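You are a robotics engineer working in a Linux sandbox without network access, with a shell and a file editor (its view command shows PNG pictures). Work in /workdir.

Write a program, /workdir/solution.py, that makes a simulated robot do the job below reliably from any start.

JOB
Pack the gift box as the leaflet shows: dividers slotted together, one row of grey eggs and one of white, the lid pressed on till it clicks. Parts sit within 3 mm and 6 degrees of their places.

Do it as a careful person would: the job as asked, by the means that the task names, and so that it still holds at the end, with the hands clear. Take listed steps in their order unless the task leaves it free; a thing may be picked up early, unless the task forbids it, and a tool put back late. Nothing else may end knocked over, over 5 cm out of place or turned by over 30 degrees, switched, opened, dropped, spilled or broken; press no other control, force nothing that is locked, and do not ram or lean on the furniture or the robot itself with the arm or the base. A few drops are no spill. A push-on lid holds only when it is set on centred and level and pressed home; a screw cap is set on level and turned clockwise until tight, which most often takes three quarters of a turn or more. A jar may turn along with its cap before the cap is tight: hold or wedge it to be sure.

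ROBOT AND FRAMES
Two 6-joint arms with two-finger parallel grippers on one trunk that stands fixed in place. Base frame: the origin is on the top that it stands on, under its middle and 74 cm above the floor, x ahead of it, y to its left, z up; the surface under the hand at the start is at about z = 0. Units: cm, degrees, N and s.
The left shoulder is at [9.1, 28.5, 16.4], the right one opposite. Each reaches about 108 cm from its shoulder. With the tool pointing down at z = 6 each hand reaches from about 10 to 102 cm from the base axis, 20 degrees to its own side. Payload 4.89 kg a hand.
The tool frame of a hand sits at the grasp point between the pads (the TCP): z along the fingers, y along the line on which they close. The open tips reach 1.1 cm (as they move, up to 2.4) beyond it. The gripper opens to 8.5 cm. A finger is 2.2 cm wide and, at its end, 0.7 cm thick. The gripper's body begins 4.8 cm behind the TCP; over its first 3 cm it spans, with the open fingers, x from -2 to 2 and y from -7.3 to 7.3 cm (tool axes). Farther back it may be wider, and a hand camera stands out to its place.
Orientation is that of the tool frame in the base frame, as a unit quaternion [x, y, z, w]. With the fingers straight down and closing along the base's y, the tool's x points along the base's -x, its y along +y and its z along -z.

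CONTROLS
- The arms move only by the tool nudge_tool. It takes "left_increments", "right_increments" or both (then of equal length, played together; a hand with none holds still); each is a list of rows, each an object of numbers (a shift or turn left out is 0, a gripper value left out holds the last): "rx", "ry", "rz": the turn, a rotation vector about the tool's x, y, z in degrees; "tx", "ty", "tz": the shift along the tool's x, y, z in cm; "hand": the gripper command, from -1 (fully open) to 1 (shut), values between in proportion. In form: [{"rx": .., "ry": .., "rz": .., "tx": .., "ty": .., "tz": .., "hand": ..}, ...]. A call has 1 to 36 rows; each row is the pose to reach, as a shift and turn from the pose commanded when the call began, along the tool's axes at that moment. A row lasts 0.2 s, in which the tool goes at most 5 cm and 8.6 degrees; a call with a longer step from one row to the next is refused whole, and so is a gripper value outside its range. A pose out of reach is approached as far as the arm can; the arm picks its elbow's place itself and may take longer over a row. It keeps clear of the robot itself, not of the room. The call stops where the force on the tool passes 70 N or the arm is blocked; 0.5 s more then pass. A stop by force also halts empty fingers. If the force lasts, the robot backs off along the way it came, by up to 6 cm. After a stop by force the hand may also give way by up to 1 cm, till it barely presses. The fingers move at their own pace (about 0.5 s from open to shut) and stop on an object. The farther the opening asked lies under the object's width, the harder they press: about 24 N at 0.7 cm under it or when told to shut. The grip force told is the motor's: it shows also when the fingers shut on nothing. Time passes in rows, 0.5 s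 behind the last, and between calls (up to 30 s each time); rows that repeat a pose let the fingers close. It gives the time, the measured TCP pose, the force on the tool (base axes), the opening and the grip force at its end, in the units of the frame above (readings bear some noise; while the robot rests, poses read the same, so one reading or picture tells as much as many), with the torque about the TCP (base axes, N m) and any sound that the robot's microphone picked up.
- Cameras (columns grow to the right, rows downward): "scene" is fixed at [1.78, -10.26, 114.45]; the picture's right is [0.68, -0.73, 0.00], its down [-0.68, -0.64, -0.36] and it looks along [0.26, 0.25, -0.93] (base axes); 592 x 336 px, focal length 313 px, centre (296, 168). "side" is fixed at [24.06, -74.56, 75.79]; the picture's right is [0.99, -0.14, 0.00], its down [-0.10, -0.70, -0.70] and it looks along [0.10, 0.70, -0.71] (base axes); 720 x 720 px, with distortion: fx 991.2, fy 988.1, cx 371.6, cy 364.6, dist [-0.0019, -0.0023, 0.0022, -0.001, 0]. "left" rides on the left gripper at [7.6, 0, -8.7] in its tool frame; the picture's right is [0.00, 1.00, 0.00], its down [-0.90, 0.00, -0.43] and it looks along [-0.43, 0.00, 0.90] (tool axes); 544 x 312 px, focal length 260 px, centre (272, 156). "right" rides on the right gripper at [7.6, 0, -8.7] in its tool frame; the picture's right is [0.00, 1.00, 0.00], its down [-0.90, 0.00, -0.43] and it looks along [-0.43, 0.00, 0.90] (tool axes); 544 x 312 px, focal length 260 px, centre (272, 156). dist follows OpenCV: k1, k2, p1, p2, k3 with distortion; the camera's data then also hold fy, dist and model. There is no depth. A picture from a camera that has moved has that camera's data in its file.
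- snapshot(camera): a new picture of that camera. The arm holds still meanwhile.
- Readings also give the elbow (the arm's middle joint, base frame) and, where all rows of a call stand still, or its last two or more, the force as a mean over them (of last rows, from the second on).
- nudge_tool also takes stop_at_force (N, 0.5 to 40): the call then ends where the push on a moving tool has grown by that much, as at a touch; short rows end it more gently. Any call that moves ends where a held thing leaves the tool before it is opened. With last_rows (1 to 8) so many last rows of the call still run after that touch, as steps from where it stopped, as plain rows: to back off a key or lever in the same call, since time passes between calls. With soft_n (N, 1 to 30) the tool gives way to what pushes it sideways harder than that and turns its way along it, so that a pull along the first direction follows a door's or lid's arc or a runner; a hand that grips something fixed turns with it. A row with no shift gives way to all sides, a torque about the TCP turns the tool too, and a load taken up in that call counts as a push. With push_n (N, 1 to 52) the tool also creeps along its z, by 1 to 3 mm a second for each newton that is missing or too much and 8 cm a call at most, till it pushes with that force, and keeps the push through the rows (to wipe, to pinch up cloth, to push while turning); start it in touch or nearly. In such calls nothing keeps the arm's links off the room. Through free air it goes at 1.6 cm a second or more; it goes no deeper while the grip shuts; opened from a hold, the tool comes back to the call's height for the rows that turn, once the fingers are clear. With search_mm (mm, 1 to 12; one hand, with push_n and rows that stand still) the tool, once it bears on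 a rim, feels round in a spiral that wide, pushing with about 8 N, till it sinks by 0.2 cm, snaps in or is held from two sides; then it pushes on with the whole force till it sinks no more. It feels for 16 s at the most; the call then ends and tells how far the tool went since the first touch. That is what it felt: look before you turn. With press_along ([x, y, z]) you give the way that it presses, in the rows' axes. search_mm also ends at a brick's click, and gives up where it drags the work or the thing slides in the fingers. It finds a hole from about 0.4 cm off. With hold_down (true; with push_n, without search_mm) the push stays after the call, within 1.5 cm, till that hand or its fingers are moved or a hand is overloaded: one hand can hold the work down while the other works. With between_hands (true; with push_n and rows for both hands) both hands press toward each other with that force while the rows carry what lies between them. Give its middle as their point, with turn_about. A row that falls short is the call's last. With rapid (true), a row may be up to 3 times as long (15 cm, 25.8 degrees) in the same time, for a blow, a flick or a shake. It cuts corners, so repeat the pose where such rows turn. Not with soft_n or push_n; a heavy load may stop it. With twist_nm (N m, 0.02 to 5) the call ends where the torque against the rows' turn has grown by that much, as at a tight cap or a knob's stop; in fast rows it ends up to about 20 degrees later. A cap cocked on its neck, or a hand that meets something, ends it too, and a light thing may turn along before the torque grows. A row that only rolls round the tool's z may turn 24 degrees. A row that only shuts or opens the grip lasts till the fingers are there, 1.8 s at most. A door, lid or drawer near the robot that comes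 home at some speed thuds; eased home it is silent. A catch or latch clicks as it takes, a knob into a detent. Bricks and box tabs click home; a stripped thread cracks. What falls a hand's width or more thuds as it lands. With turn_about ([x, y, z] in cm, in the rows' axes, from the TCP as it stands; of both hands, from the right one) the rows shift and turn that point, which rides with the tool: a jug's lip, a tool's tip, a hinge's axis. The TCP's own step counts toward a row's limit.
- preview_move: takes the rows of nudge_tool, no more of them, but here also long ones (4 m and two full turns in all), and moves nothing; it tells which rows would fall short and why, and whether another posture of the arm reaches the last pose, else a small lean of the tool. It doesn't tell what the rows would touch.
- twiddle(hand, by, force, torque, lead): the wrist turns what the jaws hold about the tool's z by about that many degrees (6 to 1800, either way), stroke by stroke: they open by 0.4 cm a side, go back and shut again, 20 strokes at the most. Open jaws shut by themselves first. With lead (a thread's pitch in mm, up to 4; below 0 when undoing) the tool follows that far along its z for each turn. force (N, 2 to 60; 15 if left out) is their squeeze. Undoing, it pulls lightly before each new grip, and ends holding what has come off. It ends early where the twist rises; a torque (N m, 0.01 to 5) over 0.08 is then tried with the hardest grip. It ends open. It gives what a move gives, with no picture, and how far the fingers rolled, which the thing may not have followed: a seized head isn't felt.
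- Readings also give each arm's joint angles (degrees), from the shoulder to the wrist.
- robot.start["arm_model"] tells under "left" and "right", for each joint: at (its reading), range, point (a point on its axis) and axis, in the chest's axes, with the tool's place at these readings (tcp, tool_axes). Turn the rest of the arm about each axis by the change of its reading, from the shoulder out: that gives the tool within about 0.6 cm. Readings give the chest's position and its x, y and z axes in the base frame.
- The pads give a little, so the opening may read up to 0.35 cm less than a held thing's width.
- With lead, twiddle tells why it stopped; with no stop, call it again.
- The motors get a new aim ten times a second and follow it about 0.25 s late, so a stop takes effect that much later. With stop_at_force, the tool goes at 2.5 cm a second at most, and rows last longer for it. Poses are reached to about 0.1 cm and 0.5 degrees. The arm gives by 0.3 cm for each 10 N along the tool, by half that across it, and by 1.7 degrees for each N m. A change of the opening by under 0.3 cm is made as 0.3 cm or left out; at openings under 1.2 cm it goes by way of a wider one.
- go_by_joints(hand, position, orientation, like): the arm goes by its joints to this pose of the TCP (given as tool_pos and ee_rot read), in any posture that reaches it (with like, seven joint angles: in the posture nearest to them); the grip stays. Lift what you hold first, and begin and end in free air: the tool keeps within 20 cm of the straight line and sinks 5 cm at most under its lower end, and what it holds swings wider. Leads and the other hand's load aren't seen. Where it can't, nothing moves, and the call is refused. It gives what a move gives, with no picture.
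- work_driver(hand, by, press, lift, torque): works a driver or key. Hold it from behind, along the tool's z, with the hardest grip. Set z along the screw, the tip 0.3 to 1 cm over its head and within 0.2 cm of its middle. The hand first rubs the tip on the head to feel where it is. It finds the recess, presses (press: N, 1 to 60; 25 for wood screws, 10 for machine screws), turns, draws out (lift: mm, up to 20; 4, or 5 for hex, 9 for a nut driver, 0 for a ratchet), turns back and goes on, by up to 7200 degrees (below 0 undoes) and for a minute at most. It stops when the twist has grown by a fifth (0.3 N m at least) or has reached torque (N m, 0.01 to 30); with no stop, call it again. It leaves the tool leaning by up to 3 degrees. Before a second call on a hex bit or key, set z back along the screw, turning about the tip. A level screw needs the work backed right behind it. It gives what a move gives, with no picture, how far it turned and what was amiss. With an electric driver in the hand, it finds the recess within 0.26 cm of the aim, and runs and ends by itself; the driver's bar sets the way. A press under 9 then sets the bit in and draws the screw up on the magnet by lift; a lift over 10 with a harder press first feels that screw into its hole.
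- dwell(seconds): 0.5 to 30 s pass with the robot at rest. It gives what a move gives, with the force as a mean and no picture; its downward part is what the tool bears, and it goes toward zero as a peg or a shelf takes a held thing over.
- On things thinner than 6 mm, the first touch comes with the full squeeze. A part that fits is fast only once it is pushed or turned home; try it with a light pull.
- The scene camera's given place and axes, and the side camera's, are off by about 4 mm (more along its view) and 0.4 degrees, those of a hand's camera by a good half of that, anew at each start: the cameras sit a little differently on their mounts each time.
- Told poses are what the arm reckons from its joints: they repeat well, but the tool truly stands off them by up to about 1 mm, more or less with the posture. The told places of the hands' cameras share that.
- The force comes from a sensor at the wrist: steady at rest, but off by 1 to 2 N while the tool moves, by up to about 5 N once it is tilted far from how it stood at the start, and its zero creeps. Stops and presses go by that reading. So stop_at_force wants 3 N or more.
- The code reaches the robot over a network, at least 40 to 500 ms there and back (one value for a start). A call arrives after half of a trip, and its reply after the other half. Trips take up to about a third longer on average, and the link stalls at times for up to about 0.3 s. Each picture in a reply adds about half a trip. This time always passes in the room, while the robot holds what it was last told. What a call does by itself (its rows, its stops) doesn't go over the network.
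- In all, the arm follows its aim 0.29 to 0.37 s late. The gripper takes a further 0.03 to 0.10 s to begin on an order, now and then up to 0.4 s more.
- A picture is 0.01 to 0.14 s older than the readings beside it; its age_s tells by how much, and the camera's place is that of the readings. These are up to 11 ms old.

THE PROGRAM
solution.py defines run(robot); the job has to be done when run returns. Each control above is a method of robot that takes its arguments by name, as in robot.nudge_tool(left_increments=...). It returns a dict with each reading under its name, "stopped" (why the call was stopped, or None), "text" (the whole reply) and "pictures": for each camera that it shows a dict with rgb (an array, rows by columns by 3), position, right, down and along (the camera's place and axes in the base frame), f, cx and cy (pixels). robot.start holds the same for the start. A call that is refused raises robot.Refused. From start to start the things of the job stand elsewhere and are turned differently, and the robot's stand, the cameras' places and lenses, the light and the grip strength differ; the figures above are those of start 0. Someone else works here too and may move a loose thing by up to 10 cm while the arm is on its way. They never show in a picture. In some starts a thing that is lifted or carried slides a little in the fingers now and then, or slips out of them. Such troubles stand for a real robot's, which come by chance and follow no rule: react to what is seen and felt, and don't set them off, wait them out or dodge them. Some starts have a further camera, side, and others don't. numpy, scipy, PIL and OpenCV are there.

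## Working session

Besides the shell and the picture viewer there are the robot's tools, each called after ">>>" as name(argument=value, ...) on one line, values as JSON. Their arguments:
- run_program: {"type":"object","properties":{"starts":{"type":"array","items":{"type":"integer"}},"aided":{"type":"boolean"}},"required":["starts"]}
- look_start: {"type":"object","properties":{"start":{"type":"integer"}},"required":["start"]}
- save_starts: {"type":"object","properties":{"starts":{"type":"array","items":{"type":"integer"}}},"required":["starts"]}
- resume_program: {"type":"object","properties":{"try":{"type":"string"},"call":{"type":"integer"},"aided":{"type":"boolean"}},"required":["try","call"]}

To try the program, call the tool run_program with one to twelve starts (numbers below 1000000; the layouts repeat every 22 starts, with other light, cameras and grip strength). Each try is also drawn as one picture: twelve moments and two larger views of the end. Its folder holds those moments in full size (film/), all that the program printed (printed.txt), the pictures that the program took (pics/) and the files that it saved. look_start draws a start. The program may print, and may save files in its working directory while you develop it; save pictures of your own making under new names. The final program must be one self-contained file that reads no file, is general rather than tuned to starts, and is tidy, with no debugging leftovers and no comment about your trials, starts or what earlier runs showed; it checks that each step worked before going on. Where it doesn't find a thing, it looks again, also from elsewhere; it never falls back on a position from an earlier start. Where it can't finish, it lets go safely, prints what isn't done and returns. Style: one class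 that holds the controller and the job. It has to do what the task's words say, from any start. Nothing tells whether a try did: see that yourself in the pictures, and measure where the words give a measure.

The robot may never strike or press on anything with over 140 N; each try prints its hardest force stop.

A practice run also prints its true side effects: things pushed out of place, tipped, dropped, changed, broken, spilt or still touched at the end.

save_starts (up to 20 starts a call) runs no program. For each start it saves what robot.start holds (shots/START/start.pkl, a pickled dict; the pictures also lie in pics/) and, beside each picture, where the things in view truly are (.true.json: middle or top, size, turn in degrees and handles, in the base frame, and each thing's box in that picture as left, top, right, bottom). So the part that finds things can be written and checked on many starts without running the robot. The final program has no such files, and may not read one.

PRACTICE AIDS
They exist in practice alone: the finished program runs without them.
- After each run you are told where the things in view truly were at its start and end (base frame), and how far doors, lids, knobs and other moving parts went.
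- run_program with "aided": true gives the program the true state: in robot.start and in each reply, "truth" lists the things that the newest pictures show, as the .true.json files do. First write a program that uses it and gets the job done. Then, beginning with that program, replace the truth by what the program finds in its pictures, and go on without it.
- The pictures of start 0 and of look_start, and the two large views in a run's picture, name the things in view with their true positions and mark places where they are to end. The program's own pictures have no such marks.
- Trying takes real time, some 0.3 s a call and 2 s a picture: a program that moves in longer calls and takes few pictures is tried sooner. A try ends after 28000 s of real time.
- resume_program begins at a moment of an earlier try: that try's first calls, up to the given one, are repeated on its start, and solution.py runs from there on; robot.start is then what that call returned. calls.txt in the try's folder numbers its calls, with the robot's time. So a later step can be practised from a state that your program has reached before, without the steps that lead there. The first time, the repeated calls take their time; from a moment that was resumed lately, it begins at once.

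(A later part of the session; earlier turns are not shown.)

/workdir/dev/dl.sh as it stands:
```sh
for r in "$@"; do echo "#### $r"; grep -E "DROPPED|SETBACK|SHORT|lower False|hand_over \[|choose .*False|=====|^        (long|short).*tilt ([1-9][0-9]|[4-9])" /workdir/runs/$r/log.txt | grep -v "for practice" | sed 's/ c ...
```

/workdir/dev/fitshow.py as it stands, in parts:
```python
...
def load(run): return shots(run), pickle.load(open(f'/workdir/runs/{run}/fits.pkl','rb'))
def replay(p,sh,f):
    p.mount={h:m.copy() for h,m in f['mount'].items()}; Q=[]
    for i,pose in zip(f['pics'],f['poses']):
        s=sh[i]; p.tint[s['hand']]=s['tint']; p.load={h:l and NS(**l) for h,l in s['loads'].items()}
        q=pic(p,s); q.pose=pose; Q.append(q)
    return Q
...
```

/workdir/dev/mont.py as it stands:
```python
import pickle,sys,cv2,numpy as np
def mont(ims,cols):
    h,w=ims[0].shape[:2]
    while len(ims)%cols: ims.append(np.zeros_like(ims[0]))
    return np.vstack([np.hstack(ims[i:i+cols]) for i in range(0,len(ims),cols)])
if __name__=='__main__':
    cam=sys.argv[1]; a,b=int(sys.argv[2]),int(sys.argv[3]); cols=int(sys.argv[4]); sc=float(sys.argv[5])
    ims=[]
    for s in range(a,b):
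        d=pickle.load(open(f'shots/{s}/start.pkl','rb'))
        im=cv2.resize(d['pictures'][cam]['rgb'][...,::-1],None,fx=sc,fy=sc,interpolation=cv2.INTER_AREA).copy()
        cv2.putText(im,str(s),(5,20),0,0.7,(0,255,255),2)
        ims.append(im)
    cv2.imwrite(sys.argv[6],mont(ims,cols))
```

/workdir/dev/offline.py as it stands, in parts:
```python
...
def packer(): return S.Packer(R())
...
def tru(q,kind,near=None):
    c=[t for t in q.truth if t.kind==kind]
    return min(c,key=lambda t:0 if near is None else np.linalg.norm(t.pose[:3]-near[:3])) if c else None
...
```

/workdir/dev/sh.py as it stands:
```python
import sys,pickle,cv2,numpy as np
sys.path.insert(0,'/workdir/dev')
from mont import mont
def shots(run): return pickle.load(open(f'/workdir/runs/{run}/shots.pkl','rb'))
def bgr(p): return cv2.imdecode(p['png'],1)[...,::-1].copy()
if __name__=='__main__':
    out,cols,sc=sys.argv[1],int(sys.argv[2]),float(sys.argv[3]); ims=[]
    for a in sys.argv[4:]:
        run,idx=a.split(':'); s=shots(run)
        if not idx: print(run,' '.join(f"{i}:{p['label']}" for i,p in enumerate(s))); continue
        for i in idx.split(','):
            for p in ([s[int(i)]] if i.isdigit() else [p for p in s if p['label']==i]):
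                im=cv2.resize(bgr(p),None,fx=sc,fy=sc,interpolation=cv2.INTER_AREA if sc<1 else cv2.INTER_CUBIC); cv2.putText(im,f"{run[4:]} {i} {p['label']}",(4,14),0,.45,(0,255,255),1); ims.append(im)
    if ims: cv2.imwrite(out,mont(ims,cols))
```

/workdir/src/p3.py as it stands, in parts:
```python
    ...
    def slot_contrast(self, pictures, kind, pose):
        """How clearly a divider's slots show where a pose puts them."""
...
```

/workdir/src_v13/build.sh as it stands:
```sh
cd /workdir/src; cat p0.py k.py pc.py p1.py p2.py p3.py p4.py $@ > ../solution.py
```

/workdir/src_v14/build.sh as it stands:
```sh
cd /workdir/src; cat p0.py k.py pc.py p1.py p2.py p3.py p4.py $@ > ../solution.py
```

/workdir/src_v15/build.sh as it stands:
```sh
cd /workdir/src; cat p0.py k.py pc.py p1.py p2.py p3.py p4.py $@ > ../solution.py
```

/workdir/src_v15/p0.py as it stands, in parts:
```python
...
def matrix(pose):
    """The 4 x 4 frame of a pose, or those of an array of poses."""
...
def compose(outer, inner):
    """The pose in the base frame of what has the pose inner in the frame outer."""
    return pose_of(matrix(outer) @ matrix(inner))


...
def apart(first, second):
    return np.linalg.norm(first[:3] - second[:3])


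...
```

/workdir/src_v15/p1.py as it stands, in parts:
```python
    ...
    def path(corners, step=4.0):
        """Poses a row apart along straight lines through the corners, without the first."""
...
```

```bash
cd /workdir; awk '$1>1900 && $1<3300' runs/021_start48/log.txt | grep -v "^        " | grep -v "locate lid\|take_stock\|measure box\|approach\|align/measure\|stop \['lower\|lower False" | sed 's/ cpu [0-9]*$//; s/  */ /g' | cut -c1-170 | head -110
```

```text
1932.6 c805 p271 stop ['free_hands'] right {'stop_at_force': 4} [46.75 -24.10 5.06 -73.74 0.83 -0.62] 
1947.5 c813 p274 locate short n3 0.85 1.85 [46.0 -21.9 2.6 -73.9 -0.1 -3.3] err [0.02 -0.11 0.17 0.08] tilt 180
1947.5 c813 p274 choose short right grip [2.3 0.0 2.4 0.0 0.0 0.0] play 2.0 cost -8.3 direct True
1965.9 c820 p277 locate short n3 0.87 1.87 [46.1 -21.9 2.5 -73.5 -0.3 0.4] err [0.00 -0.03 0.12 0.50] tilt 180
1965.9 c820 p277 choose short right grip [2.3 0.0 2.4 0.0 0.0 0.0] play 2.0 cost -8.3 direct True
1965.9 c820 p277 choose short right grip [2.3 0.0 2.4 0.0 0.0 0.0] play 2.0 cost -8.3 direct True
1981.8 c825 p279 fill/grasp short n1 OK 0.82 [46.1 -21.9 2.5 -73.4 0.0 0.0] err [-0.01 -0.04 0.12 0.63] tilt 180
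1987.5 c828 p279 grasp opening 0.29 [-2.30 -0.00 -2.37 -0.00 -0.38 -0.00]
1989.6 c829 p279 lift opening 0.29
2133.3 c903 p305 stop ['free_hands'] right {'stop_at_force': 4} [46.78 -24.12 5.80 -73.07 0.18 0.44] 
2148.2 c911 p308 locate short n3 0.84 1.84 [46.1 -22.1 2.5 106.6 0.2 3.4] err [-0.01 0.10 0.15 -0.40] tilt 180
2148.2 c911 p308 choose short right grip [2.3 0.0 2.4 0.0 0.0 0.0] play 2.0 cost -8.3 direct True
2171.8 c918 p311 locate short n3 0.83 1.83 [46.2 -22.1 2.5 -72.7 -0.4 4.4] err [0.00 0.02 0.10 0.34] tilt 180
2171.8 c918 p311 choose short right grip [2.3 0.0 2.4 0.0 0.0 0.0] play 2.0 cost -8.3 direct True
2171.8 c918 p311 choose short right grip [2.3 0.0 2.4 0.0 0.0 0.0] play 2.0 cost -8.3 direct True
2188.5 c924 p313 fill/grasp short n1 OK 0.77 [46.1 -22.1 2.5 -73.0 0.0 0.3] err [-0.05 -0.04 0.10 0.00] tilt 180
2194.0 c927 p313 grasp opening 0.29 [-2.26 -0.00 -2.40 0.00 -0.13 0.00]
2196.3 c928 p313 lift opening 0.29
2359.1 c1006 p337 stop ['free_hands'] right {'stop_at_force': 4} [46.85 -24.24 7.14 -73.17 0.07 0.09] 
2374.2 c1014 p340 locate short n3 0.85 1.83 [40.2 -24.0 3.4 -72.9 -0.4 4.1] err [0.08 0.01 0.05 0.14] tilt 4
2374.2 c1014 p340 choose short right grip [2.3 0.0 2.4 0.0 0.0 0.0] play 2.0 cost -8.3 direct True
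2395.5 c1021 p343 locate short n3 0.89 1.89 [40.2 -23.9 3.4 -73.4 0.4 3.8] err [0.02 0.04 0.15 -0.35] tilt 4
2395.5 c1021 p343 choose short right grip [2.3 0.0 2.4 0.0 0.0 0.0] play 2.0 cost -8.3 direct True
2395.5 c1021 p343 choose short right grip [2.3 0.0 2.4 0.0 0.0 0.0] play 2.0 cost -8.3 direct True
2410.5 c1026 p345 fill/grasp short n1 OK 0.86 [40.1 -24.0 3.5 -73.1 -0.0 -0.5] err [0.07 -0.09 0.17 -0.14] tilt 4
2416.3 c1029 p345 grasp opening 0.29 [-2.32 -0.00 -2.31 0.00 -0.17 -0.00]
2418.7 c1030 p345 lift opening 0.29
2448.5 c1043 p349 lower True off [0.04 -0.05 0.04 0.19 -0.31 -0.07]
2471.5 c1052 p351 fill/misfit box n2 OK 0.95 [24.6 -7.5 0.0 95.9 0.0 0.0] err [0.01 0.06 0.00 -0.09] tilt 0
2471.5 c1052 p351 fill/misfit short n2 OK 0.86 [24.3 -4.4 1.9 5.9 0.2 -0.2] err [-0.00 -0.03 0.12 -0.11] tilt 0
2471.5 c1052 p351 misfit short 0.19 [0.03 0.05 0.12 179.98 0.23 -0.17] true [0.07 0.01 0.00 0.00]
2471.5 c1052 p351 fill ======== short (3.13, 0) True
2471.5 c1052 p351 choose grey right grip [0.0 0.0 1.9 0.0 0.0 0.0] play 2.0 cost -8.3 direct True
2483.6 c1056 p353 find_slope True [45.6 11.1 2.3 -57.7 0.0 0.0] err [-0.04 -0.02 0.00 1.25] tilt 0
2483.6 c1056 p353 choose grey right grip [0.0 0.0 1.9 0.0 0.0 0.0] play 2.0 cost -8.3 direct True
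2499.0 c1062 p355 fill/grasp grey n1 OK 0.96 [45.6 11.0 2.0 -54.9 0.0 0.0] err [0.08 -0.04 -0.20 4.10] tilt 0
2503.4 c1065 p356 fill/grasp grey n1 OK 0.88 [45.6 11.1 2.1 -57.5 0.0 0.0] err [-0.00 -0.02 -0.12 1.47] tilt 0
2505.4 c1066 p356 grasp opening 4.43 [-0.10 0.00 -1.95 -2.40 -0.06 -0.10]
2507.8 c1067 p356 lift opening 4.43
2509.2 c1068 p356 DROPPED grey [43 8 12 -58 -0 -0]
2509.2 c1068 p356 SETBACK in ['fill', 'align'] the grey egg was dropped for practice
2522.0 c1075 p359 choose grey right grip [0.0 0.0 1.9 0.0 0.0 0.0] play 2.0 cost -8.3 direct True
2536.8 c1079 p361 find_slope True [45.4 11.0 2.3 -43.9 0.0 0.0] err [-0.06 0.02 0.03 0.08] tilt 0
2536.8 c1079 p361 choose grey right grip [0.0 0.0 1.9 0.0 0.0 0.0] play 2.0 cost -8.3 direct True
2547.0 c1084 p363 fill/grasp grey n1 OK 0.96 [45.4 10.9 2.1 -41.0 0.0 0.0] err [0.05 0.01 -0.18 2.99] tilt 0
2551.3 c1087 p364 fill/grasp grey n1 OK 0.90 [45.4 11.0 2.2 -47.3 0.0 0.0] err [-0.03 0.05 -0.04 -3.33] tilt 0
2553.4 c1088 p364 grasp opening 4.43 [-0.04 -0.00 -1.82 -6.48 -0.05 -0.10]
2555.8 c1089 p364 lift opening 4.43
2566.1 c1095 p366 lower True off [0.06 -0.01 1.22 0.42 0.37 -0.15]
2581.0 c1102 p368 find_slope True [22.7 -14.0 2.7 -79.6 0.0 0.0] err [-0.02 -0.03 -0.04 -1.61] tilt 0
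2596.4 c1108 p370 fill/misfit box n2 OK 0.97 [24.6 -7.4 0.0 96.1 0.0 0.0] err [0.06 0.06 0.00 0.06] tilt 0
2596.4 c1108 p370 fill/misfit grey n2 OK 0.87 [22.7 -14.0 2.5 -73.0 0.0 0.0] err [0.02 -0.04 -0.20 4.96] tilt 0
2596.4 c1108 p370 misfit grey 1.82 [-0.07 0.04 -0.15 -169.10 0.00 0.00] true [0.00 0.05 0.05 6.00]
2596.4 c1108 p370 choose grey right grip [0.0 0.0 3.0 0.0 0.0 0.0] play 2.0 cost 1.4 direct True
2596.4 c1108 p370 choose grey right grip [0.0 0.0 3.0 0.0 0.0 0.0] play 2.0 cost 1.4 direct True
2614.1 c1114 p372 fill/grasp grey n1 OK 1.00 [22.6 -13.9 2.7 -77.7 0.0 0.0] err [-0.06 -0.04 -0.05 0.34] tilt 0
2618.4 c1117 p373 fill/grasp grey n1 OK 0.96 [22.6 -13.9 2.7 -78.2 0.0 0.0] err [-0.06 -0.04 -0.03 -0.19] tilt 0
2620.4 c1118 p373 grasp opening 3.85 [0.05 -0.00 -3.15 -0.53 0.03 -0.32]
2625.2 c1121 p373 lower True off [0.02 0.02 0.27 0.02 0.03 0.00]
2640.1 c1128 p375 find_slope True [22.7 -13.9 2.7 -89.0 0.0 0.0] err [-0.08 0.03 -0.04 -0.03] tilt 0
2655.7 c1134 p377 fill/misfit box n2 OK 0.95 [24.6 -7.5 0.0 96.0 0.0 0.0] err [0.03 0.07 0.00 -0.02] tilt 0
2655.7 c1134 p377 fill/misfit grey n2 OK 0.83 [22.7 -14.0 2.3 -82.6 0.0 0.0] err [0.00 -0.03 -0.38 6.39] tilt 0
2655.7 c1134 p377 misfit grey 0.23 [-0.02 0.01 -0.33 -178.59 0.00 0.00] true [0.00 0.05 0.05 -5.00]
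2655.7 c1134 p377 fill ======== grey (-6.26, 2.62) True
2655.7 c1134 p377 choose grey right grip [0.0 0.0 1.9 180.0 0.0 0.0] play 2.0 cost -8.1 direct True
2672.6 c1140 p379 find_slope True [3.7 -10.0 2.3 -67.4 -0.0 0.0] err [-0.08 0.04 -0.06 1.59] tilt 119
2672.6 c1140 p379 choose grey right grip [0.0 0.0 1.9 180.0 0.0 0.0] play 2.0 cost -7.1 direct True
2683.2 c1145 p381 fill/grasp grey n1 OK 0.75 [3.6 -9.8 2.0 -70.2 0.0 0.0] err [-0.31 0.03 -0.44 -1.24] tilt 119
2687.6 c1148 p382 fill/grasp grey n1 OK 0.77 [3.7 -9.9 2.1 -68.0 0.0 0.0] err [-0.21 0.05 -0.27 0.98] tilt 119
2689.7 c1149 p382 grasp opening 4.39 [-0.06 0.00 -1.85 -177.55 0.00 0.00]
2691.4 c1150 p382 DROPPED grey [3 -10 8 109 -4 -2]
2691.4 c1150 p382 SETBACK in ['fill', 'lift'] the grey egg was dropped for practice
2704.9 c1157 p385 choose grey right grip [0.0 0.0 1.9 180.0 0.0 0.0] play 2.0 cost -8.3 direct True
2723.4 c1163 p387 find_slope True [3.7 -10.1 2.3 -72.6 -0.0 0.0] err [-0.03 -0.06 0.06 1.36] tilt 120
2723.4 c1163 p387 choose grey right grip [0.0 0.0 1.9 180.0 0.0 0.0] play 2.0 cost -8.3 direct True
2734.1 c1168 p389 fill/grasp grey n1 OK 0.89 [3.7 -9.9 2.1 -75.2 0.0 0.0] err [-0.17 -0.03 -0.15 -1.22] tilt 120
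2738.7 c1171 p390 fill/grasp grey n1 OK 0.80 [3.8 -10.0 2.2 -75.7 0.0 0.0] err [-0.12 -0.01 -0.08 -1.73] tilt 120
2740.8 c1172 p390 grasp opening 4.39 [-0.09 0.00 -1.89 179.48 0.02 -0.16]
2742.9 c1173 p390 lift opening 4.36
2752.8 c1179 p392 lower True off [-0.02 0.02 1.06 0.06 -0.23 0.24]
2767.7 c1186 p394 find_slope True [21.5 -1.9 2.7 -84.7 0.0 0.0] err [0.00 0.03 -0.03 -3.70] tilt 120
2783.3 c1192 p396 fill/misfit box n2 OK 0.99 [24.6 -7.5 0.0 95.9 0.0 0.0] err [0.05 0.05 0.00 -0.09] tilt 0
2783.3 c1192 p396 fill/misfit grey n2 OK 0.90 [21.5 -1.9 2.5 -79.9 0.0 0.0] err [-0.02 0.04 -0.15 1.14] tilt 120
2783.3 c1192 p396 misfit grey 1.32 [-0.38 -0.10 -0.10 -175.77 0.00 0.00] true [-0.36 -0.02 0.05 3.00]
2783.3 c1192 p396 choose grey right grip [0.0 0.0 3.0 0.0 0.0 0.0] play 2.0 cost 0.8 direct True
2783.3 c1192 p396 choose grey right grip [0.0 0.0 3.0 0.0 0.0 0.0] play 2.0 cost 0.8 direct True
2801.8 c1198 p398 fill/grasp grey n1 OK 0.82 [21.5 -1.9 2.6 -83.1 0.0 0.0] err [-0.02 0.03 -0.14 -2.10] tilt 120
2806.4 c1201 p399 fill/grasp grey n1 OK 0.85 [21.5 -1.9 2.5 -84.1 0.0 0.0] err [-0.02 0.02 -0.16 -3.12] tilt 120
2808.4 c1202 p399 grasp opening 3.96 [0.02 -0.00 -3.15 -1.01 -0.09 0.24]
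2812.5 c1205 p399 lower True off [0.01 -0.01 0.31 -0.48 -0.01 -0.00]
2827.8 c1212 p401 find_slope True [21.4 -1.5 2.7 -88.9 0.0 0.0] err [-0.01 -0.01 -0.05 -0.91] tilt 120
2843.4 c1218 p403 fill/misfit box n2 OK 1.00 [24.6 -7.4 0.0 96.0 0.0 0.0] err [0.08 0.05 0.00 -0.05] tilt 0
2843.4 c1218 p403 fill/misfit grey n2 OK 0.92 [21.4 -1.5 2.8 -87.5 0.0 0.0] err [-0.02 -0.01 0.09 0.53] tilt 120
2843.4 c1218 p403 misfit grey 0.57 [-0.01 0.00 0.14 176.57 0.00 0.00] true [0.05 0.03 0.05 -4.00]
2843.4 c1218 p403 fill ======== grey (6.26, 2.62) True
2843.4 c1218 p403 choose grey left grip [0.0 0.0 1.9 0.0 0.0 0.0] play 2.0 cost -7.1 direct True
2862.5 c1224 p405 find_slope True [32.6 46.8 2.2 -79.7 -0.0 0.0] err [-0.14 -0.06 -0.01 1.32] tilt 0
2862.5 c1224 p405 choose grey left grip [0.0 0.0 1.9 0.0 0.0 0.0] play 2.0 cost -7.1 direct True
2888.9 c1232 p407 fill/grasp grey n1 OK 0.85 [32.7 46.7 2.1 -81.6 0.0 0.0] err [-0.03 -0.03 -0.13 -0.62] tilt 0
2893.5 c1235 p408 fill/grasp grey n1 OK 0.94 [32.7 46.7 2.2 -82.6 0.0 0.0] err [-0.03 -0.02 -0.07 -1.63] tilt 0
2895.5 c1236 p408 grasp opening 4.39 [0.02 0.00 -1.88 -0.75 -0.41 0.06]
2897.7 c1237 p408 lift opening 4.39
2902.3 c1238 p408 DROPPED grey [25 -5 13 -83 0 0]
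2902.3 c1238 p408 SETBACK in ['fill', 'align'] the grey egg was dropped for practice
2916.3 c1245 p411 choose grey left grip [0.0 0.0 2.9 90.0 0.0 0.0] play 2.0 cost 1.0 direct True
2940.3 c1251 p413 find_slope True [26.8 -2.5 2.7 -86.6 0.0 0.0] err [-0.05 0.02 0.03 -1.63] tilt 0
2940.3 c1251 p413 choose grey left grip [0.0 0.0 1.8 90.0 0.0 0.0] play 1.1 cost -2.7 direct True
2949.8 c1256 p415 fill/grasp grey n1 OK 0.83 [26.8 -2.4 2.8 -85.5 0.0 0.0] err [-0.08 -0.01 0.07 -0.46] tilt 0
2954.2 c1259 p416 fill/grasp grey n1 OK 0.90 [26.9 -2.5 2.5 -79.3 0.0 0.0] err [-0.02 0.07 -0.15 5.74] tilt 0
2956.2 c1260 p416 grasp opening 5.33 [0.13 -0.00 -1.99 -83.96 -0.11 -0.02]
```

```bash
cd /workdir; cat dev/offline.py; cat dev/fitshow.py; grep -n "white" runs/021_start51/log.txt | grep -v "^[0-9]*:        " | sed 's/ cpu [0-9]*$//; s/  */ /g' | cut -c1-170 | tail -50 | head -34
```

```text
import sys,pickle,glob,time,cv2; sys.path[:0]=['/workdir','/workdir/dev']
import numpy as np
from types import SimpleNamespace as NS
import solution as S
from sh import shots,bgr
from mont import mont
np.set_printoptions(suppress=True,linewidth=200,precision=2)
RUNS=[r.split('/')[-2] for r in sorted(glob.glob('/workdir/runs/*/shots.pkl')) if not r.split('/')[-2].startswith('007')]
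class R:
    def __init__(s): s.start=pickle.load(open('/workdir/shots/0/start.pkl','rb'))
    def snapshot(s,camera): return {'pictures':{camera:dict(s.shot,rgb=cv2.imdecode(s.shot['png'],1))}}
def packer(): return S.Packer(R())
def pic(p,shot):
    p.robot.shot=shot; p.reading=shot['reading']; q=p.look(shot['hand']); q.label=shot['label']; q.truth=[t for t in map(S.true_thing,shot['reading'].get('truth') or []) if t]; q.shot=shot; return q
def show(q,scale=1): return np.clip(q.rgb[...,::-1]*scale,0,255).astype(np.uint8).copy()
def err(pose,t,period=180):
    tp=t.pose.copy(); tp[3]=pose[3]+S.wrap(tp[3]-pose[3],period); return S.relative(tp,pose)
def tru(q,kind,near=None):
    c=[t for t in q.truth if t.kind==kind]
    return min(c,key=lambda t:0 if near is None else np.linalg.norm(t.pose[:3]-near[:3])) if c else None
def calibrated(run,verbose=False):
    p=packer(); sh=shots(run)
    for hand in S.HANDS:
        for s in sh:
            if s['label']=='survey' and s['hand']==hand:
                q=pic(p,s); p.leaflet=tru(q,'leaflet') or p.leaflet
        Q=[pic(p,s) for s in sh if s['label'].startswith('cal') and s['hand']==hand]
        if not Q: continue
        t=tru(Q[0],'box'); m0=p.mount[hand].copy()
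        f,s=p.fit(Q,'box',t.pose+(.3,-.3,0,1,0,0),(1,1,0.05,5,0,0),camera_freedom=0.4)
        if verbose: print(run,hand,len(Q),'box',err(f,t)[:4],'%.2f'%s,'mount',S.pose_of(np.linalg.inv(m0)@p.mount[hand]),[ (p.fit([q],'box',f,(1,1,0,5,0,0))[0]-f)[[0,1,3]] for q in Q[:2]])
    return p,sh
def draw(p,q,kind,pose,im=None,scale=2,col=(0,255,0)):
    if im is None: im=cv2.resize(show(q),None,fx=scale,fy=scale,interpolation=cv2.INTER_CUBIC)
    fr=S.matrix(pose); pts,_=p.outline(kind,(np.linalg.inv(fr)@p.camera(q))[:3,3])
    for u in (p.project(q,S.carry(fr,pts))[0]+.5)*scale:
        if np.abs(u).max()<5000: cv2.circle(im,(int(u[0]),int(u[1])),1,col,-1)
    return im
import sys; sys.path.insert(0,'/workdir/dev')
from offline import *
def load(run): return shots(run), pickle.load(open(f'/workdir/runs/{run}/fits.pkl','rb'))
def replay(p,sh,f):
    p.mount={h:m.copy() for h,m in f['mount'].items()}; Q=[]
    for i,pose in zip(f['pics'],f['poses']):
        s=sh[i]; p.tint[s['hand']]=s['tint']; p.load={h:l and NS(**l) for h,l in s['loads'].items()}
        q=pic(p,s); q.pose=pose; Q.append(q)
    return Q
if __name__=='__main__':
    out,cols,sc=sys.argv[1],int(sys.argv[2]),float(sys.argv[3]); ims=[]; p=packer()
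    for a in sys.argv[4:]:
        run,kind,idx=a.split(':'); sh,fits=load(run)
        for i in map(int,idx.split(',')):
            for f in [f for f in fits if f['kind']==kind and f['pics'][-1]==i][-1:]:
                for q,j in zip(replay(p,sh,f),f['pics']):
                    im=draw(p,q,kind,f['pose'],scale=sc); t=tru(q,kind,f['pose'])
                    if t is not None and t.tilt<2: draw(p,q,kind,t.pose,im,scale=sc,col=(255,0,255))
                    cv2.putText(im,f"{run[4:]} p{j} {f['where']} {f['support']:.2f}",(4,14),0,.45,(0,255,255),1); ims.append(im)
    cv2.imwrite(out,mont(ims,cols))
358:1179.9 c411 p133 fill/grasp white n1 OK 1.00 [36.9 19.9 2.2 -58.2 0.0 0.0] err [-0.03 0.09 -0.08 1.80] tilt 0
362:1188.5 c415 p134 align/measure white n1 OK 0.91 [18.1 -4.3 10.7 0.1 -0.1 -0.4] err [-0.04 0.04 -0.01 0.07] tilt 0
364:1192.7 c417 p135 align/measure white n1 OK 0.97 [18.1 -4.3 6.3 1.8 -0.2 0.2] err [-0.02 0.00 -0.10 0.82] tilt 1
368:1235.2 c433 p139 fill/misfit white n2 OK 1.00 [18.0 -4.3 2.8 2.0 0.0 0.0] err [-0.08 -0.02 0.07 0.98] tilt 0
369:1235.2 c433 p139 misfit white 0.14 [0.02 -0.01 0.12 0.85 0.00 0.00] true [0.06 -0.08 0.05 1.00]
370:1235.2 c433 p139 fill ======== white (-6.26, -2.62) True
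371:1235.2 c433 p139 choose white left grip [0.0 0.0 1.9 0.0 0.0 0.0] play 2.0 cost -8.3 direct True
373:1253.8 c439 p141 choose white left grip [0.0 0.0 1.9 0.0 0.0 0.0] play 2.0 cost -8.3 direct True
374:1261.4 c442 p142 fill/approach white n1 OK 1.00 [40.3 5.7 2.3 10.6 0.0 0.0] err [0.09 -0.05 0.05 -0.39] tilt 0
375:1265.8 c444 p143 fill/grasp white n1 OK 1.00 [40.3 5.7 2.3 10.8 0.0 0.0] err [0.08 -0.05 0.02 -0.23] tilt 0
376:1271.2 c447 p144 fill/grasp white n1 OK 0.92 [40.3 5.7 2.3 11.1 0.0 0.0] err [0.05 -0.05 0.01 0.11] tilt 0
379:1278.2 c450 p144 DROPPED white [35 1 12 6 -0 0]
380:1278.2 c450 p144 SETBACK in ['fill', 'align'] the white egg was dropped for practice
386:1293.8 c457 p147 choose white left grip [0.0 0.0 1.9 0.0 0.0 0.0] play 2.0 cost -8.3 direct True
388:1318.4 c463 p149 choose white left grip [0.0 0.0 1.9 0.0 0.0 0.0] play 2.0 cost -8.3 direct True
389:1326.6 c466 p150 fill/approach white n1 OK 0.96 [38.0 3.3 2.3 11.0 0.0 0.0] err [0.08 -0.04 0.02 -0.02] tilt 0
390:1331.0 c468 p151 fill/grasp white n1 OK 1.00 [38.0 3.3 2.3 11.3 0.0 0.0] err [0.06 -0.03 0.03 0.26] tilt 0
391:1336.3 c471 p152 fill/grasp white n1 OK 0.96 [37.9 3.3 2.3 12.0 0.0 0.0] err [0.04 -0.01 0.03 1.04] tilt 0
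395:1343.7 c475 p153 align/measure white n1 OK 0.79 [30.5 -4.0 10.7 0.7 -0.1 -0.1] err [-0.02 0.01 0.05 0.66] tilt 1
397:1347.7 c477 p154 align/measure white n1 OK 0.88 [30.5 -4.2 6.2 1.1 0.0 -0.1] err [0.02 -0.03 -0.15 0.15] tilt 1
401:1386.8 c492 p158 fill/misfit white n2 OK 1.00 [30.4 -4.3 2.8 1.6 0.0 0.0] err [0.02 -0.04 0.07 0.59] tilt 0
402:1386.8 c492 p158 misfit white 0.59 [-0.10 -0.15 0.12 0.62 0.00 0.00] true [-0.16 -0.08 0.05 1.00]
403:1386.8 c492 p158 fill ======== white (6.26, -2.62) True
404:1386.8 c492 p158 choose white left grip [0.4 0.0 1.9 0.0 12.0 0.0] play 2.0 cost -6.8 direct True
406:1411.0 c499 p160 choose white left grip [0.4 0.0 1.9 0.0 12.0 0.0] play 2.0 cost -6.8 direct True
407:1418.7 c502 p161 fill/approach white n1 OK 0.96 [-4.6 20.4 2.3 -81.3 0.0 0.0] err [-0.08 0.01 0.04 -0.26] tilt 0
408:1422.9 c504 p162 fill/grasp white n1 OK 0.95 [-4.6 20.4 2.2 -81.4 0.0 0.0] err [-0.09 0.03 -0.00 -0.39] tilt 0
409:1428.3 c507 p163 fill/grasp white n1 OK 0.90 [-4.6 20.4 2.2 -81.2 0.0 0.0] err [-0.08 0.03 -0.07 -0.19] tilt 0
413:1435.5 c510 p163 DROPPED white [-2 19 13 -76 11 0]
414:1435.5 c510 p163 SETBACK in ['fill', 'align'] the white egg was dropped for practice
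423:1504.9 c534 p173 SETBACK in ['fill', 'select'] no white egg is seen
434:1590.3 c562 p187 SETBACK in ['fill', 'select'] no white egg is seen
445:1674.3 c590 p201 SETBACK in ['fill', 'select'] no white egg is seen
456:1753.2 c618 p215 SETBACK in ['fill', 'select'] no white egg is seen
```

```bash
cd /workdir; sh src/build.sh dbg.py; cat > dev/wayup.py <<'E'
import sys; sys.path.insert(0,'/workdir/dev')
from fitshow import *
p=packer()
for run in sys.argv[2:]:
    sh,fits=load(run); out=[]
    for f in fits:
        if f['kind'] in S.DIVIDERS and f['where'].endswith(sys.argv[1]) and f['support']>0.45 and abs(S.matrix(f['pose'])[2,2])>0.9 and len(f['pics'])<5:
            if len(out)>=24: break
            Q=replay(p,sh,f); t=tru(Q[0],f['kind'],f['pose'])
            if t is None or S.apart(t.pose,f['pose'])>1: continue
            up=f['pose'] if S.matrix(f['pose'])[2,2]>0 else S.compose(f['pose'],(0,0,0,0,0,180))
            a,b=[p.slot_contrast(Q,f['kind'],w) for w in (up,S.compose(up,(0,0,0,0,0,180)))]
            out.append(f"{f['kind'][0]}{'!' if t.tilt>90 else ''}{len(Q)}:{a:.0f}/{b:.0f}")
    print(run,*out,flush=True)
E
export OMP_NUM_THREADS=1; (python3 dev/wayup.py measure 021_start48 021_start46 021_start50 021_start51 020_start39 020_start44 020_start45 020_start47 020_start49 020_start58 020_start62 020_start65 > /tmp/a.txt &  python3 dev/wayup.py study 021_start48 021_start46 021_start50 021_start51 020_start39 020_start44 020_start45 020_start47 020_start49 020_start58 020_start62 020_start65 > /tmp/b.txt; wait); cat /tmp/a.txt; echo; cat /tmp/b.txt
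```

```text
021_start48 l2:14/-1 l2:8/-3 s2:1/0 s2:-2/0 s!2:-1/-2 s!2:-2/0 s!2:-0/1 s!2:-1/6 s!2:-1/3 s!2:0/-1 s!2:-2/2 s!2:-0/2 s!2:-0/-2 s!2:-0/1 s!2:-0/0 s!2:0/3 s!2:0/17 s!2:0/19 s!2:1/22 s!2:-0/33 s!2:-1/21 s!2:-1/19 s!2:-2/17 s!2:-1/19
021_start46 l2:13/0 l2:12/0 s2:30/-1 s2:-6/-2 s2:22/-2 s2:32/-2
021_start50 l2:14/0 l2:9/-0 s2:27/-0 s2:27/-1 s2:18/0 s2:23/-0
021_start51 l2:14/0 l2:11/0 s2:27/-3 s2:25/-3 s2:29/-3 s2:27/2
020_start39 l2:13/-0 l2:8/-1 s2:28/3 s2:22/0 s2:20/-1 s2:39/1 s2:13/-3 s2:17/-1 s2:52/1 s2:9/-1 s2:15/0
020_start44 l2:11/1 l2:14/0 s2:9/-0 s2:17/-1 s2:14/-3 s2:5/-3
020_start45 l2:16/-1 l2:17/-1 s2:25/-0 s2:28/-2 s2:19/-2 s2:30/-1
020_start47 l2:15/0 l2:11/-0 s2:35/0 s2:24/-1 s2:23/-1 s2:17/-1 s2:28/-2 s2:25/-3
020_start49 l2:10/-0 l2:9/1 s2:-2/-0 s2:6/1 s2:23/-1 s2:12/-3
020_start58 l2:13/1 l2:7/1 s2:4/-0 s2:5/0 s2:28/-2 s2:4/-0
020_start62 l2:14/-1 l2:9/1 s2:7/-2 s2:7/-2 s2:26/2 s2:22/0
020_start65 l2:14/0 l2:11/0 s2:32/2 s2:8/-2 s2:25/-3 s2:18/-3 s2:6/-1

021_start48
021_start46
021_start50
021_start51
020_start39
020_start44
020_start45
020_start47
020_start49
020_start58
020_start62
020_start65
```

```bash
cd /workdir; OMP_NUM_THREADS=1 python3 dev/fitshow.py dev/m1.png 3 1.2 021_start48:short:133,137,139
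```

```text
(no output)
```

View /workdir/dev/m1.png

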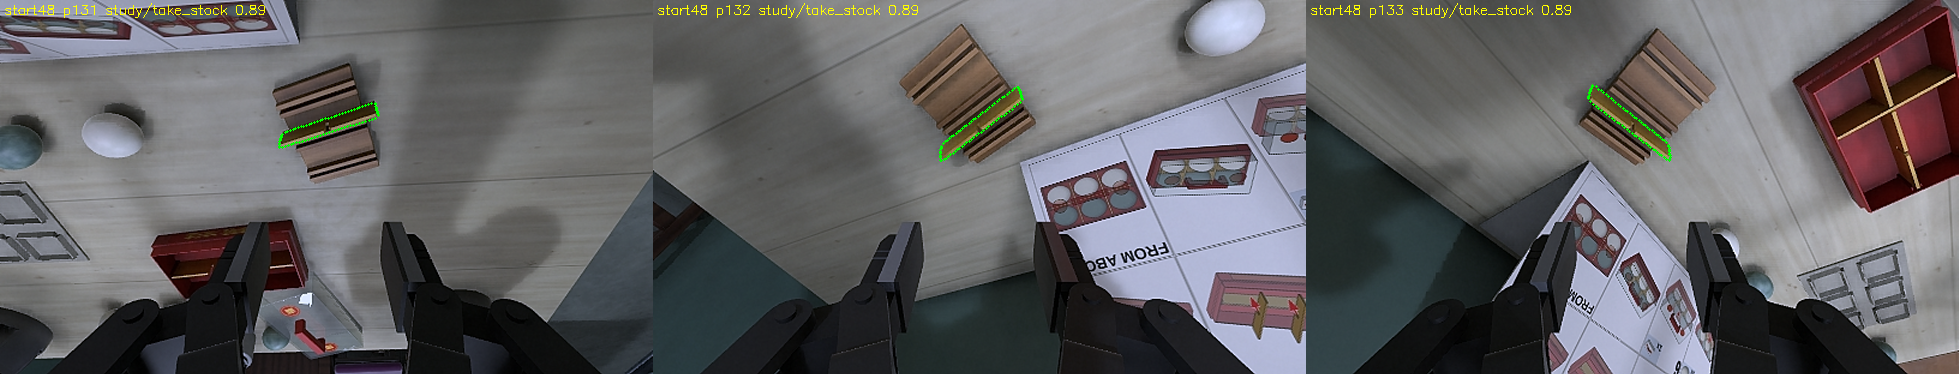

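```bash
cd /workdir; export OMP_NUM_THREADS=1; (python3 dev/wayup.py take_stock 021_start48 021_start46 021_start50 021_start51 020_start39 020_start44  > /tmp/a.txt &  python3 dev/wayup.py take_stock 020_start45 020_start47 020_start49 020_start58 020_start62 020_start65 > /tmp/b.txt; wait); cat /tmp/a.txt; cat /tmp/b.txt
```

```text
021_start48 l3:47/4 s3:22/-5 s3:18/2 l3:51/8 s3:32/2 s3:13/1 l3:50/3 s3:21/1 s3:23/0 l3:51/7 s3:23/2 s3:9/0 l3:54/5 s3:16/-0 s3:16/1 s3:23/-2 s3:19/2 s3:10/3 s3:31/-0 l3:90/3 s3:3/-2 s3:12/0 s3:30/-0 s3:20/1
021_start46 l3:42/10 s3:12/0 s3:7/2 l3:46/12 s3:4/1 s3:6/2 l3:45/5 s3:9/4 s3:8/3 l3:62/6 s3:5/-1 s3:10/0 l3:55/3 s3:11/-0 s3:5/-0 s3:10/3 s3:12/-1 s3:5/-0 s3:14/-0 s3:-0/0 s3:13/-1 s3:10/1 s3:12/0
021_start50 l3:50/6 s3:12/1 s3:8/0 l3:51/10 s3:7/-1 s3:4/-0 l3:51/4 s3:10/-0 s3:8/-1 s3:7/-0 s3:3/0 s3:16/1 s3:5/-0 s3:25/4 s3:21/2 s3:1/-1 s3:11/-1 s3:12/2 s3:12/1
021_start51 l3:47/3 s3:4/2 s3:5/2 l3:49/10 s3:8/3 s3:2/-1 l3:48/-4 s3:11/2 s3:6/-0 l3:56/13 s3:8/2 s3:6/-1 l3:48/8 s3:4/-0 s3:5/-0 s3:14/3 s3:11/2 s3:42/3 s3:0/-0 s3:7/1 s3:14/1 s3:42/0 s3:40/-1 s3:43/5
020_start39 l3:49/9 s3:14/-0 s3:16/3 s3:21/2 s3:17/2 s3:20/-1
020_start44 l3:46/6 s3:8/1 s3:1/1 s3:11/0 s3:6/-1 s3:12/1
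020_start45 l3:43/9 s3:10/-1 s3:4/2 s3:18/4 s3:18/3 s3:15/2
020_start47 l3:30/10 s3:3/1 s3:2/-2 s3:6/-2 s3:2/-0 s3:4/-0
020_start49 l3:41/10 s3:19/1 s3:8/-1 s3:20/-1 s3:16/0 s3:17/-1
020_start58 l3:55/8 s3:14/-1 s3:16/4 s3:15/-2 s3:17/-0 s3:17/0
020_start62 l3:60/15 s3:11/0 s3:3/5 s3:11/1 s3:10/2 s3:11/1
020_start65 l3:46/3 s3:10/2 s3:4/7 l3:42/5 s3:13/2 s3:12/1 l3:50/5 s3:19/-3 s3:0/-0 s3:16/0 s3:12/2 s3:16/2 s3:14/0 s3:17/-2 s3:14/-0 s3:12/0
```

```bash
cd /workdir; export OMP_NUM_THREADS=1; sed -i 's/if len(out)>=24: break/if len(out)>=60: break/' dev/wayup.py; (python3 dev/wayup.py take_stock 021_start48 018_start26 018_start27 018_start28 018_start29 017_start21 017_start22 017_start23  > /tmp/a.txt &  python3 dev/wayup.py take_stock 017_start24 017_start25 019_start27 019_start32 019_start36 019_start39 019_start40 019_start41 019_start42 019_start43 > /tmp/b.txt; wait); cat /tmp/a.txt; cat /tmp/b.txt
```

```text
021_start48 l3:47/4 s3:22/-5 s3:18/2 l3:51/8 s3:32/2 s3:13/1 l3:50/3 s3:21/1 s3:23/0 l3:51/7 s3:23/2 s3:9/0 l3:54/5 s3:16/-0 s3:16/1 s3:23/-2 s3:19/2 s3:10/3 s3:31/-0 l3:90/3 s3:3/-2 s3:12/0 s3:30/-0 s3:20/1 s3:-1/2 s3:4/0 s3:17/-1 s3:13/3 s3:31/6 s3:36/4 s3:24/1 s3:24/0 s3:41/5 s!3:15/46 s!3:7/56 s!3:10/46 s!3:6/64 s!3:6/53 s!3:8/55 s!3:10/50 s!3:12/72 s!3:2/53 s!3:13/62 s!3:8/56 s!3:4/57 s!3:3/42 s3:0/4 s3:6/6
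018_start26 l3:50/4 s3:5/1 s3:8/0 l3:50/9 s3:5/1 s3:2/0 l3:51/5 s3:6/1 s3:1/4 s3:5/-2 s3:3/2 s3:2/3 s3:15/-1 s3:15/4 s3:16/2 s3:8/3 s3:11/1 s3:20/2 s3:19/-1 s3:20/2 s3:12/4 s3:13/1 s3:17/-0
018_start27 l3:37/1 s3:5/3 s3:6/3 s3:5/-1 s3:8/4 s3:4/4 s3:6/4 s3:6/-0 s3:4/2 s3:0/4 s3:17/-1 s3:19/4 s3:13/2 s3:17/2
018_start28 l3:53/6 s3:16/0 s3:19/1 l3:59/3 s3:22/2 s3:11/1 l3:58/3 s3:17/-0 s3:16/-0 s3:7/-0 s3:10/-1 s3:7/0 s3:9/1 s3:24/6 s3:26/0 s3:25/5 s3:22/3 s3:28/0 s3:33/1 s3:37/-0 s3:18/3 s3:21/5
018_start29 l3:58/5 s3:3/0 s3:-1/3 s3:8/3 s3:12/1 s3:6/1 s3:7/-0 s3:1/1 s3:11/2 s3:0/0 s3:7/-4 s3:6/-1 s3:12/3 s3:6/3
017_start21 l3:40/8 s3:7/2 s3:3/-1 s3:6/-1 s3:2/-1 s3:2/-0 s3:0/-1 s3:-2/-0 s3:0/0 s3:7/-1 s3:4/1 s3:1/2 s3:6/-1 s3:1/-3 s3:-1/-2 s3:9/-0
017_start22 l3:45/4 s3:12/4 s3:3/1 s3:12/0 s3:11/4 s3:9/1 s3:7/4 s3:10/2 s3:7/0 s3:20/-0 s3:12/0 s3:10/4 s3:11/1 s3:6/4 s3:14/2 s3:18/-2 s3:3/2 s3:6/1 s3:13/5 s3:14/-1 s3:10/3 s3:14/2 s3:13/-1 s3:15/3 s3:7/3 s3:34/3 s3:1/2 s3:13/2 s3:54/4 s3:38/0 s3:35/2 s3:44/-0 s3:49/2 s3:38/3
017_start23 l3:46/3 s3:6/2 s3:5/0 l3:42/7 s3:7/-4 s3:5/2 l3:45/6 s3:8/4 s3:6/7 l3:39/9 s3:8/3 s3:9/1 l3:46/4 s3:8/0 s3:3/-3 s3:6/0 s3:5/1 s3:4/1 s3:6/4 s3:6/-0 s3:9/1 s3:17/1 s3:1/2 s3:13/6 s3:10/-1 s3:12/0 s3:13/3 s3:14/-1
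017_start24 l3:53/5 s3:12/5 s3:7/-0 s3:11/0 s3:8/1 s3:4/5 s3:7/2 s3:7/1 s3:2/1 s3:5/-1 s3:7/-0 s3:7/-3 s3:6/-1 s3:6/2 s3:2/1 s3:3/-1 s3:3/-2 s3:3/1 s3:5/2 s3:8/-0 s3:8/0 s3:14/2 s3:5/0 s3:4/0 s3:4/2 s3:8/2 s3:5/4 s3:10/0 s3:5/-1 s3:3/1 s3:5/1 s3:5/3 s3:9/-1 s3:7/4 s3:9/2
017_start25 l3:39/7 s3:7/1 s3:8/-1 l3:41/9 s3:2/-0 s3:5/1 l3:41/4 s3:7/-0 s3:5/1 s3:8/1 s3:-2/0 s3:6/-1 s3:1/1 s3:10/0 s3:9/-1 s3:36/3 s3:-1/0 s3:5/0 s3:9/1 s3:25/0 s3:37/-1 s3:25/0 s3:46/2 s3:41/-2 s3:48/1 s3:29/-0 s3:46/1 s3:49/-1
019_start27 l3:33/6 s3:5/2 s3:5/1 s3:4/1 s3:7/-0 s3:9/-4
019_start32 l3:45/9 s3:4/1 s3:11/0 s3:11/1 s3:10/2 s3:5/0
019_start36 l3:48/6 s3:2/2 s3:2/6 s3:9/2 s3:5/-0 s3:9/3
019_start39 l3:47/10 s3:16/1 s3:14/2 s3:26/1 s3:8/1 s3:13/2
019_start40 l3:48/4 s3:7/0 s3:4/5 s3:8/0 s3:6/-2 s3:11/1
019_start41 l3:41/8 s3:-0/-0 s3:7/2 s3:7/1 s3:5/1 s3:8/-0
019_start42 l3:60/13 s3:35/3 s3:25/3 s3:26/1 s3:21/3 s3:38/4
019_start43 l3:44/3 s3:6/-0 s3:3/3 s3:7/0 s3:11/3 s3:9/1
```

```bash
cd /workdir; awk '$1>2950 && $1<3420' runs/021_start48/log.txt | grep -v "^        " | grep -v "locate lid\|take_stock\|measure box\|approach\|align/measure" | sed 's/ cpu [0-9]*$//; s/  */ /g' | cut -c1-170 | head -60;  OMP_NUM_THREADS=1 python3 dev/fitshow.py dev/m1.png 2 1.6 021_start48:grey:370,377
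```

```text
2954.2 c1259 p416 fill/grasp grey n1 OK 0.90 [26.9 -2.5 2.5 -79.3 0.0 0.0] err [-0.02 0.07 -0.15 5.74] tilt 0
2956.2 c1260 p416 grasp opening 5.33 [0.13 -0.00 -1.99 -83.96 -0.11 -0.02]
2959.1 c1261 p416 lift opening 5.0
2968.2 c1267 p418 lower True off [0.04 -0.02 0.67 0.00 0.02 -0.21]
2986.3 c1275 p420 find_slope True [22.2 -8.9 2.8 -81.6 30.9 0.0] err [-0.02 -0.01 0.08 0.45] tilt 28
3002.0 c1281 p422 fill/misfit box n2 OK 0.98 [24.7 -7.5 0.0 95.7 0.0 0.0] err [0.02 0.04 0.00 -0.31] tilt 0
3002.0 c1281 p422 fill/misfit grey n2 OK 0.91 [22.1 -8.9 2.9 -80.4 30.9 0.0] err [-0.05 -0.05 0.19 1.56] tilt 28
3002.0 c1281 p422 misfit grey 5.16 [-1.12 0.02 0.24 -176.13 30.95 0.00] true [-1.13 0.01 0.05 2.00]
3002.0 c1281 p422 choose grey left grip [-1.2 0.0 2.8 180.0 24.0 0.0] play 2.0 cost 0.7 direct True
3019.0 c1287 p424 find_slope True [22.1 -8.9 2.8 -76.6 23.3 0.0] err [-0.03 -0.05 0.06 5.37] tilt 28
3019.0 c1287 p424 choose grey left grip [-1.2 0.0 2.8 180.0 24.0 0.0] play 2.0 cost 1.4 direct True
3030.2 c1292 p426 fill/grasp grey n1 OK 0.94 [22.1 -8.9 2.8 -79.3 23.3 -0.0] err [-0.04 -0.05 0.12 2.74] tilt 28
3034.7 c1295 p427 fill/grasp grey n1 OK 0.72 [22.2 -8.8 2.8 -80.0 23.3 0.0] err [-0.06 -0.04 0.14 2.00] tilt 28
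3036.8 c1296 p427 grasp opening 3.71 [0.13 0.00 -3.33 178.93 24.60 -0.07]
3037.9 c1297 p427 stop ['lift'] left {} [22.16 -8.89 9.81 101.12 1.23 -0.12] stopped in row 3 (left hand): the held thing left the tool; the commanded pose is now the mea
3037.9 c1297 p427 SETBACK in ['fill', 'lift'] the grey egg slipped out of the left hand
3080.3 c1311 p432 find_slope True [22.1 -9.0 2.7 94.6 -32.1 0.0] err [-0.05 -0.01 0.01 0.62] tilt 31
3096.2 c1317 p434 fill/misfit box n2 OK 0.98 [24.7 -7.5 0.0 95.7 0.0 0.0] err [0.03 0.02 0.00 -0.28] tilt 0
3096.2 c1317 p434 fill/misfit grey n2 OK 0.83 [22.1 -8.9 2.7 95.8 -32.1 -0.0] err [0.01 -0.03 0.02 1.79] tilt 31
3096.2 c1317 p434 misfit grey 5.35 [-1.16 0.06 0.07 0.07 -32.13 -0.00] true [-1.12 0.11 0.05 -2.00]
3096.2 c1317 p434 choose grey left grip [1.2 0.0 2.8 0.0 24.0 0.0] play 2.0 cost 2.9 direct True
3113.0 c1323 p436 find_slope True [22.1 -8.9 2.8 95.0 -32.4 0.0] err [-0.04 -0.02 0.06 1.02] tilt 31
3113.0 c1323 p436 choose grey left grip [1.2 -0.0 2.8 180.0 -24.0 0.0] play 2.0 cost 2.6 direct True
3124.2 c1328 p438 fill/grasp grey n1 OK 0.96 [22.1 -8.8 3.0 92.6 -32.4 -0.0] err [0.07 -0.05 0.25 -1.40] tilt 31
3128.7 c1331 p439 fill/grasp grey n1 OK 0.94 [22.1 -8.8 2.9 93.3 -32.4 -0.0] err [0.08 -0.01 0.15 -0.70] tilt 31
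3130.7 c1332 p439 grasp opening 3.82 [-0.08 -0.00 -3.28 -179.48 -24.17 0.22]
3131.9 c1333 p439 stop ['lift'] left {} [22.23 -9.29 9.85 -87.31 8.02 0.11] stopped in row 3 (left hand): the held thing left the tool; the commanded pose is now the meas
3131.9 c1333 p439 SETBACK in ['fill', 'lift'] the grey egg slipped out of the left hand
3167.5 c1347 p444 find_slope True [22.3 -8.8 2.7 -77.7 25.4 0.0] err [-0.01 0.01 0.00 6.26] tilt 31
3183.5 c1353 p446 fill/misfit box n2 OK 0.99 [24.7 -7.5 0.0 95.7 0.0 0.0] err [0.02 0.03 0.00 -0.30] tilt 0
3183.5 c1353 p446 fill/misfit grey n2 OK 0.84 [22.3 -8.8 2.5 -81.1 25.4 0.0] err [0.00 0.00 -0.24 2.86] tilt 31
3183.5 c1353 p446 misfit grey 4.23 [-1.07 -0.14 -0.19 -176.84 25.36 0.00] true [-1.04 -0.10 0.05 -0.00]
3183.5 c1353 p446 choose grey left grip [-1.2 0.0 2.8 0.0 -24.0 0.0] play 2.0 cost 6.6 direct True
3200.7 c1359 p448 find_slope True [22.3 -8.8 2.8 -77.3 25.8 0.0] err [-0.01 0.01 0.05 6.69] tilt 31
3200.7 c1359 p448 choose grey left grip [-1.2 0.0 2.8 180.0 24.0 0.0] play 2.0 cost 1.6 direct True
3211.9 c1364 p450 fill/grasp grey n1 OK 0.81 [22.3 -8.7 2.7 -82.8 25.8 0.0] err [-0.07 -0.00 0.03 1.24] tilt 31
3216.5 c1367 p451 fill/grasp grey n1 OK 0.67 [22.1 -8.4 2.4 -90.7 25.8 0.0] err [-0.43 -0.11 -0.34 -6.71] tilt 31
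3218.5 c1368 p451 grasp opening 4.03 [0.40 0.00 -3.58 172.06 23.90 0.16]
3219.7 c1369 p451 stop ['lift'] left {} [22.35 -8.81 10.04 97.30 -1.85 -0.20] stopped in row 3 (left hand): the held thing left the tool; the commanded pose is now the me
3219.7 c1369 p451 SETBACK in ['fill', 'lift'] the grey egg slipped out of the left hand
3248.0 c1384 p458 fill/survey box n7 OK 0.85 [24.7 -7.5 0.0 96.1 0.0 0.0] err [0.02 0.03 0.00 0.13] tilt 0
3248.0 c1384 p458 survey [53.8 -0.0 0.0 2.1 0.0 0.0]
3282.2 c1391 p460 find_slope True [22.3 -8.8 2.7 -79.1 27.1 0.0] err [-0.04 0.02 0.03 5.87] tilt 31
3298.3 c1397 p462 fill/misfit box n2 OK 0.99 [24.7 -7.5 0.0 95.7 0.0 0.0] err [0.01 0.01 0.00 -0.26] tilt 0
3298.3 c1397 p462 fill/misfit grey n2 OK 0.89 [22.4 -8.8 2.6 -82.2 27.1 -0.0] err [-0.03 0.06 -0.12 2.84] tilt 31
3298.3 c1397 p462 misfit grey 4.51 [-1.04 -0.17 -0.07 -177.90 27.05 -0.00] true [-1.04 -0.10 0.05 -1.00]
3298.3 c1397 p462 choose grey left grip [-1.2 0.0 2.8 180.0 24.0 0.0] play 2.0 cost 3.9 direct True
3315.3 c1403 p464 find_slope True [22.4 -8.8 2.8 -89.3 32.7 0.0] err [-0.00 0.10 0.09 -4.34] tilt 31
3315.3 c1403 p464 choose grey left grip [-1.8 0.0 2.5 180.0 36.0 0.0] play 2.0 cost 2.9 direct True
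3326.3 c1408 p466 fill/grasp grey n1 OK 0.89 [22.3 -8.8 2.8 -81.1 32.7 0.0] err [-0.00 0.02 0.08 3.87] tilt 31
3330.7 c1411 p467 fill/grasp grey n1 OK 0.71 [22.2 -8.4 2.3 -93.0 32.7 0.0] err [-0.43 -0.10 -0.37 -8.01] tilt 31
3332.8 c1412 p467 grasp opening 3.74 [0.56 0.00 -3.81 167.43 35.64 -0.98]
3333.9 c1413 p467 stop ['lift'] left {} [22.23 -8.64 9.73 99.00 3.20 -0.32] stopped in row 3 (left hand): the held thing left the tool; the commanded pose is now the meas
3333.9 c1413 p467 SETBACK in ['fill', 'lift'] the grey egg slipped out of the left hand
3376.1 c1427 p472 find_slope True [22.4 -8.8 2.8 -88.7 31.2 0.0] err [0.00 0.07 0.08 1.27] tilt 31
3392.1 c1433 p474 fill/misfit box n2 OK 0.99 [24.7 -7.5 0.0 95.7 0.0 0.0] err [-0.01 -0.02 0.00 -0.28] tilt 0
3392.1 c1433 p474 fill/misfit grey n2 OK 0.96 [22.4 -8.8 2.7 -88.6 31.2 0.0] err [0.00 0.07 -0.03 1.43] tilt 31
3392.1 c1433 p474 misfit grey 5.21 [-1.06 -0.16 0.02 175.71 31.24 0.00] true [-1.04 -0.10 0.05 -6.00]
3392.1 c1433 p474 choose grey left grip [-1.2 0.0 2.8 180.0 24.0 0.0] play 2.0 cost 3.5 direct True
3408.7 c1439 p476 find_slope True [22.3 -8.8 2.8 -93.7 33.1 0.0] err [0.01 0.05 0.08 -3.66] tilt 31
```

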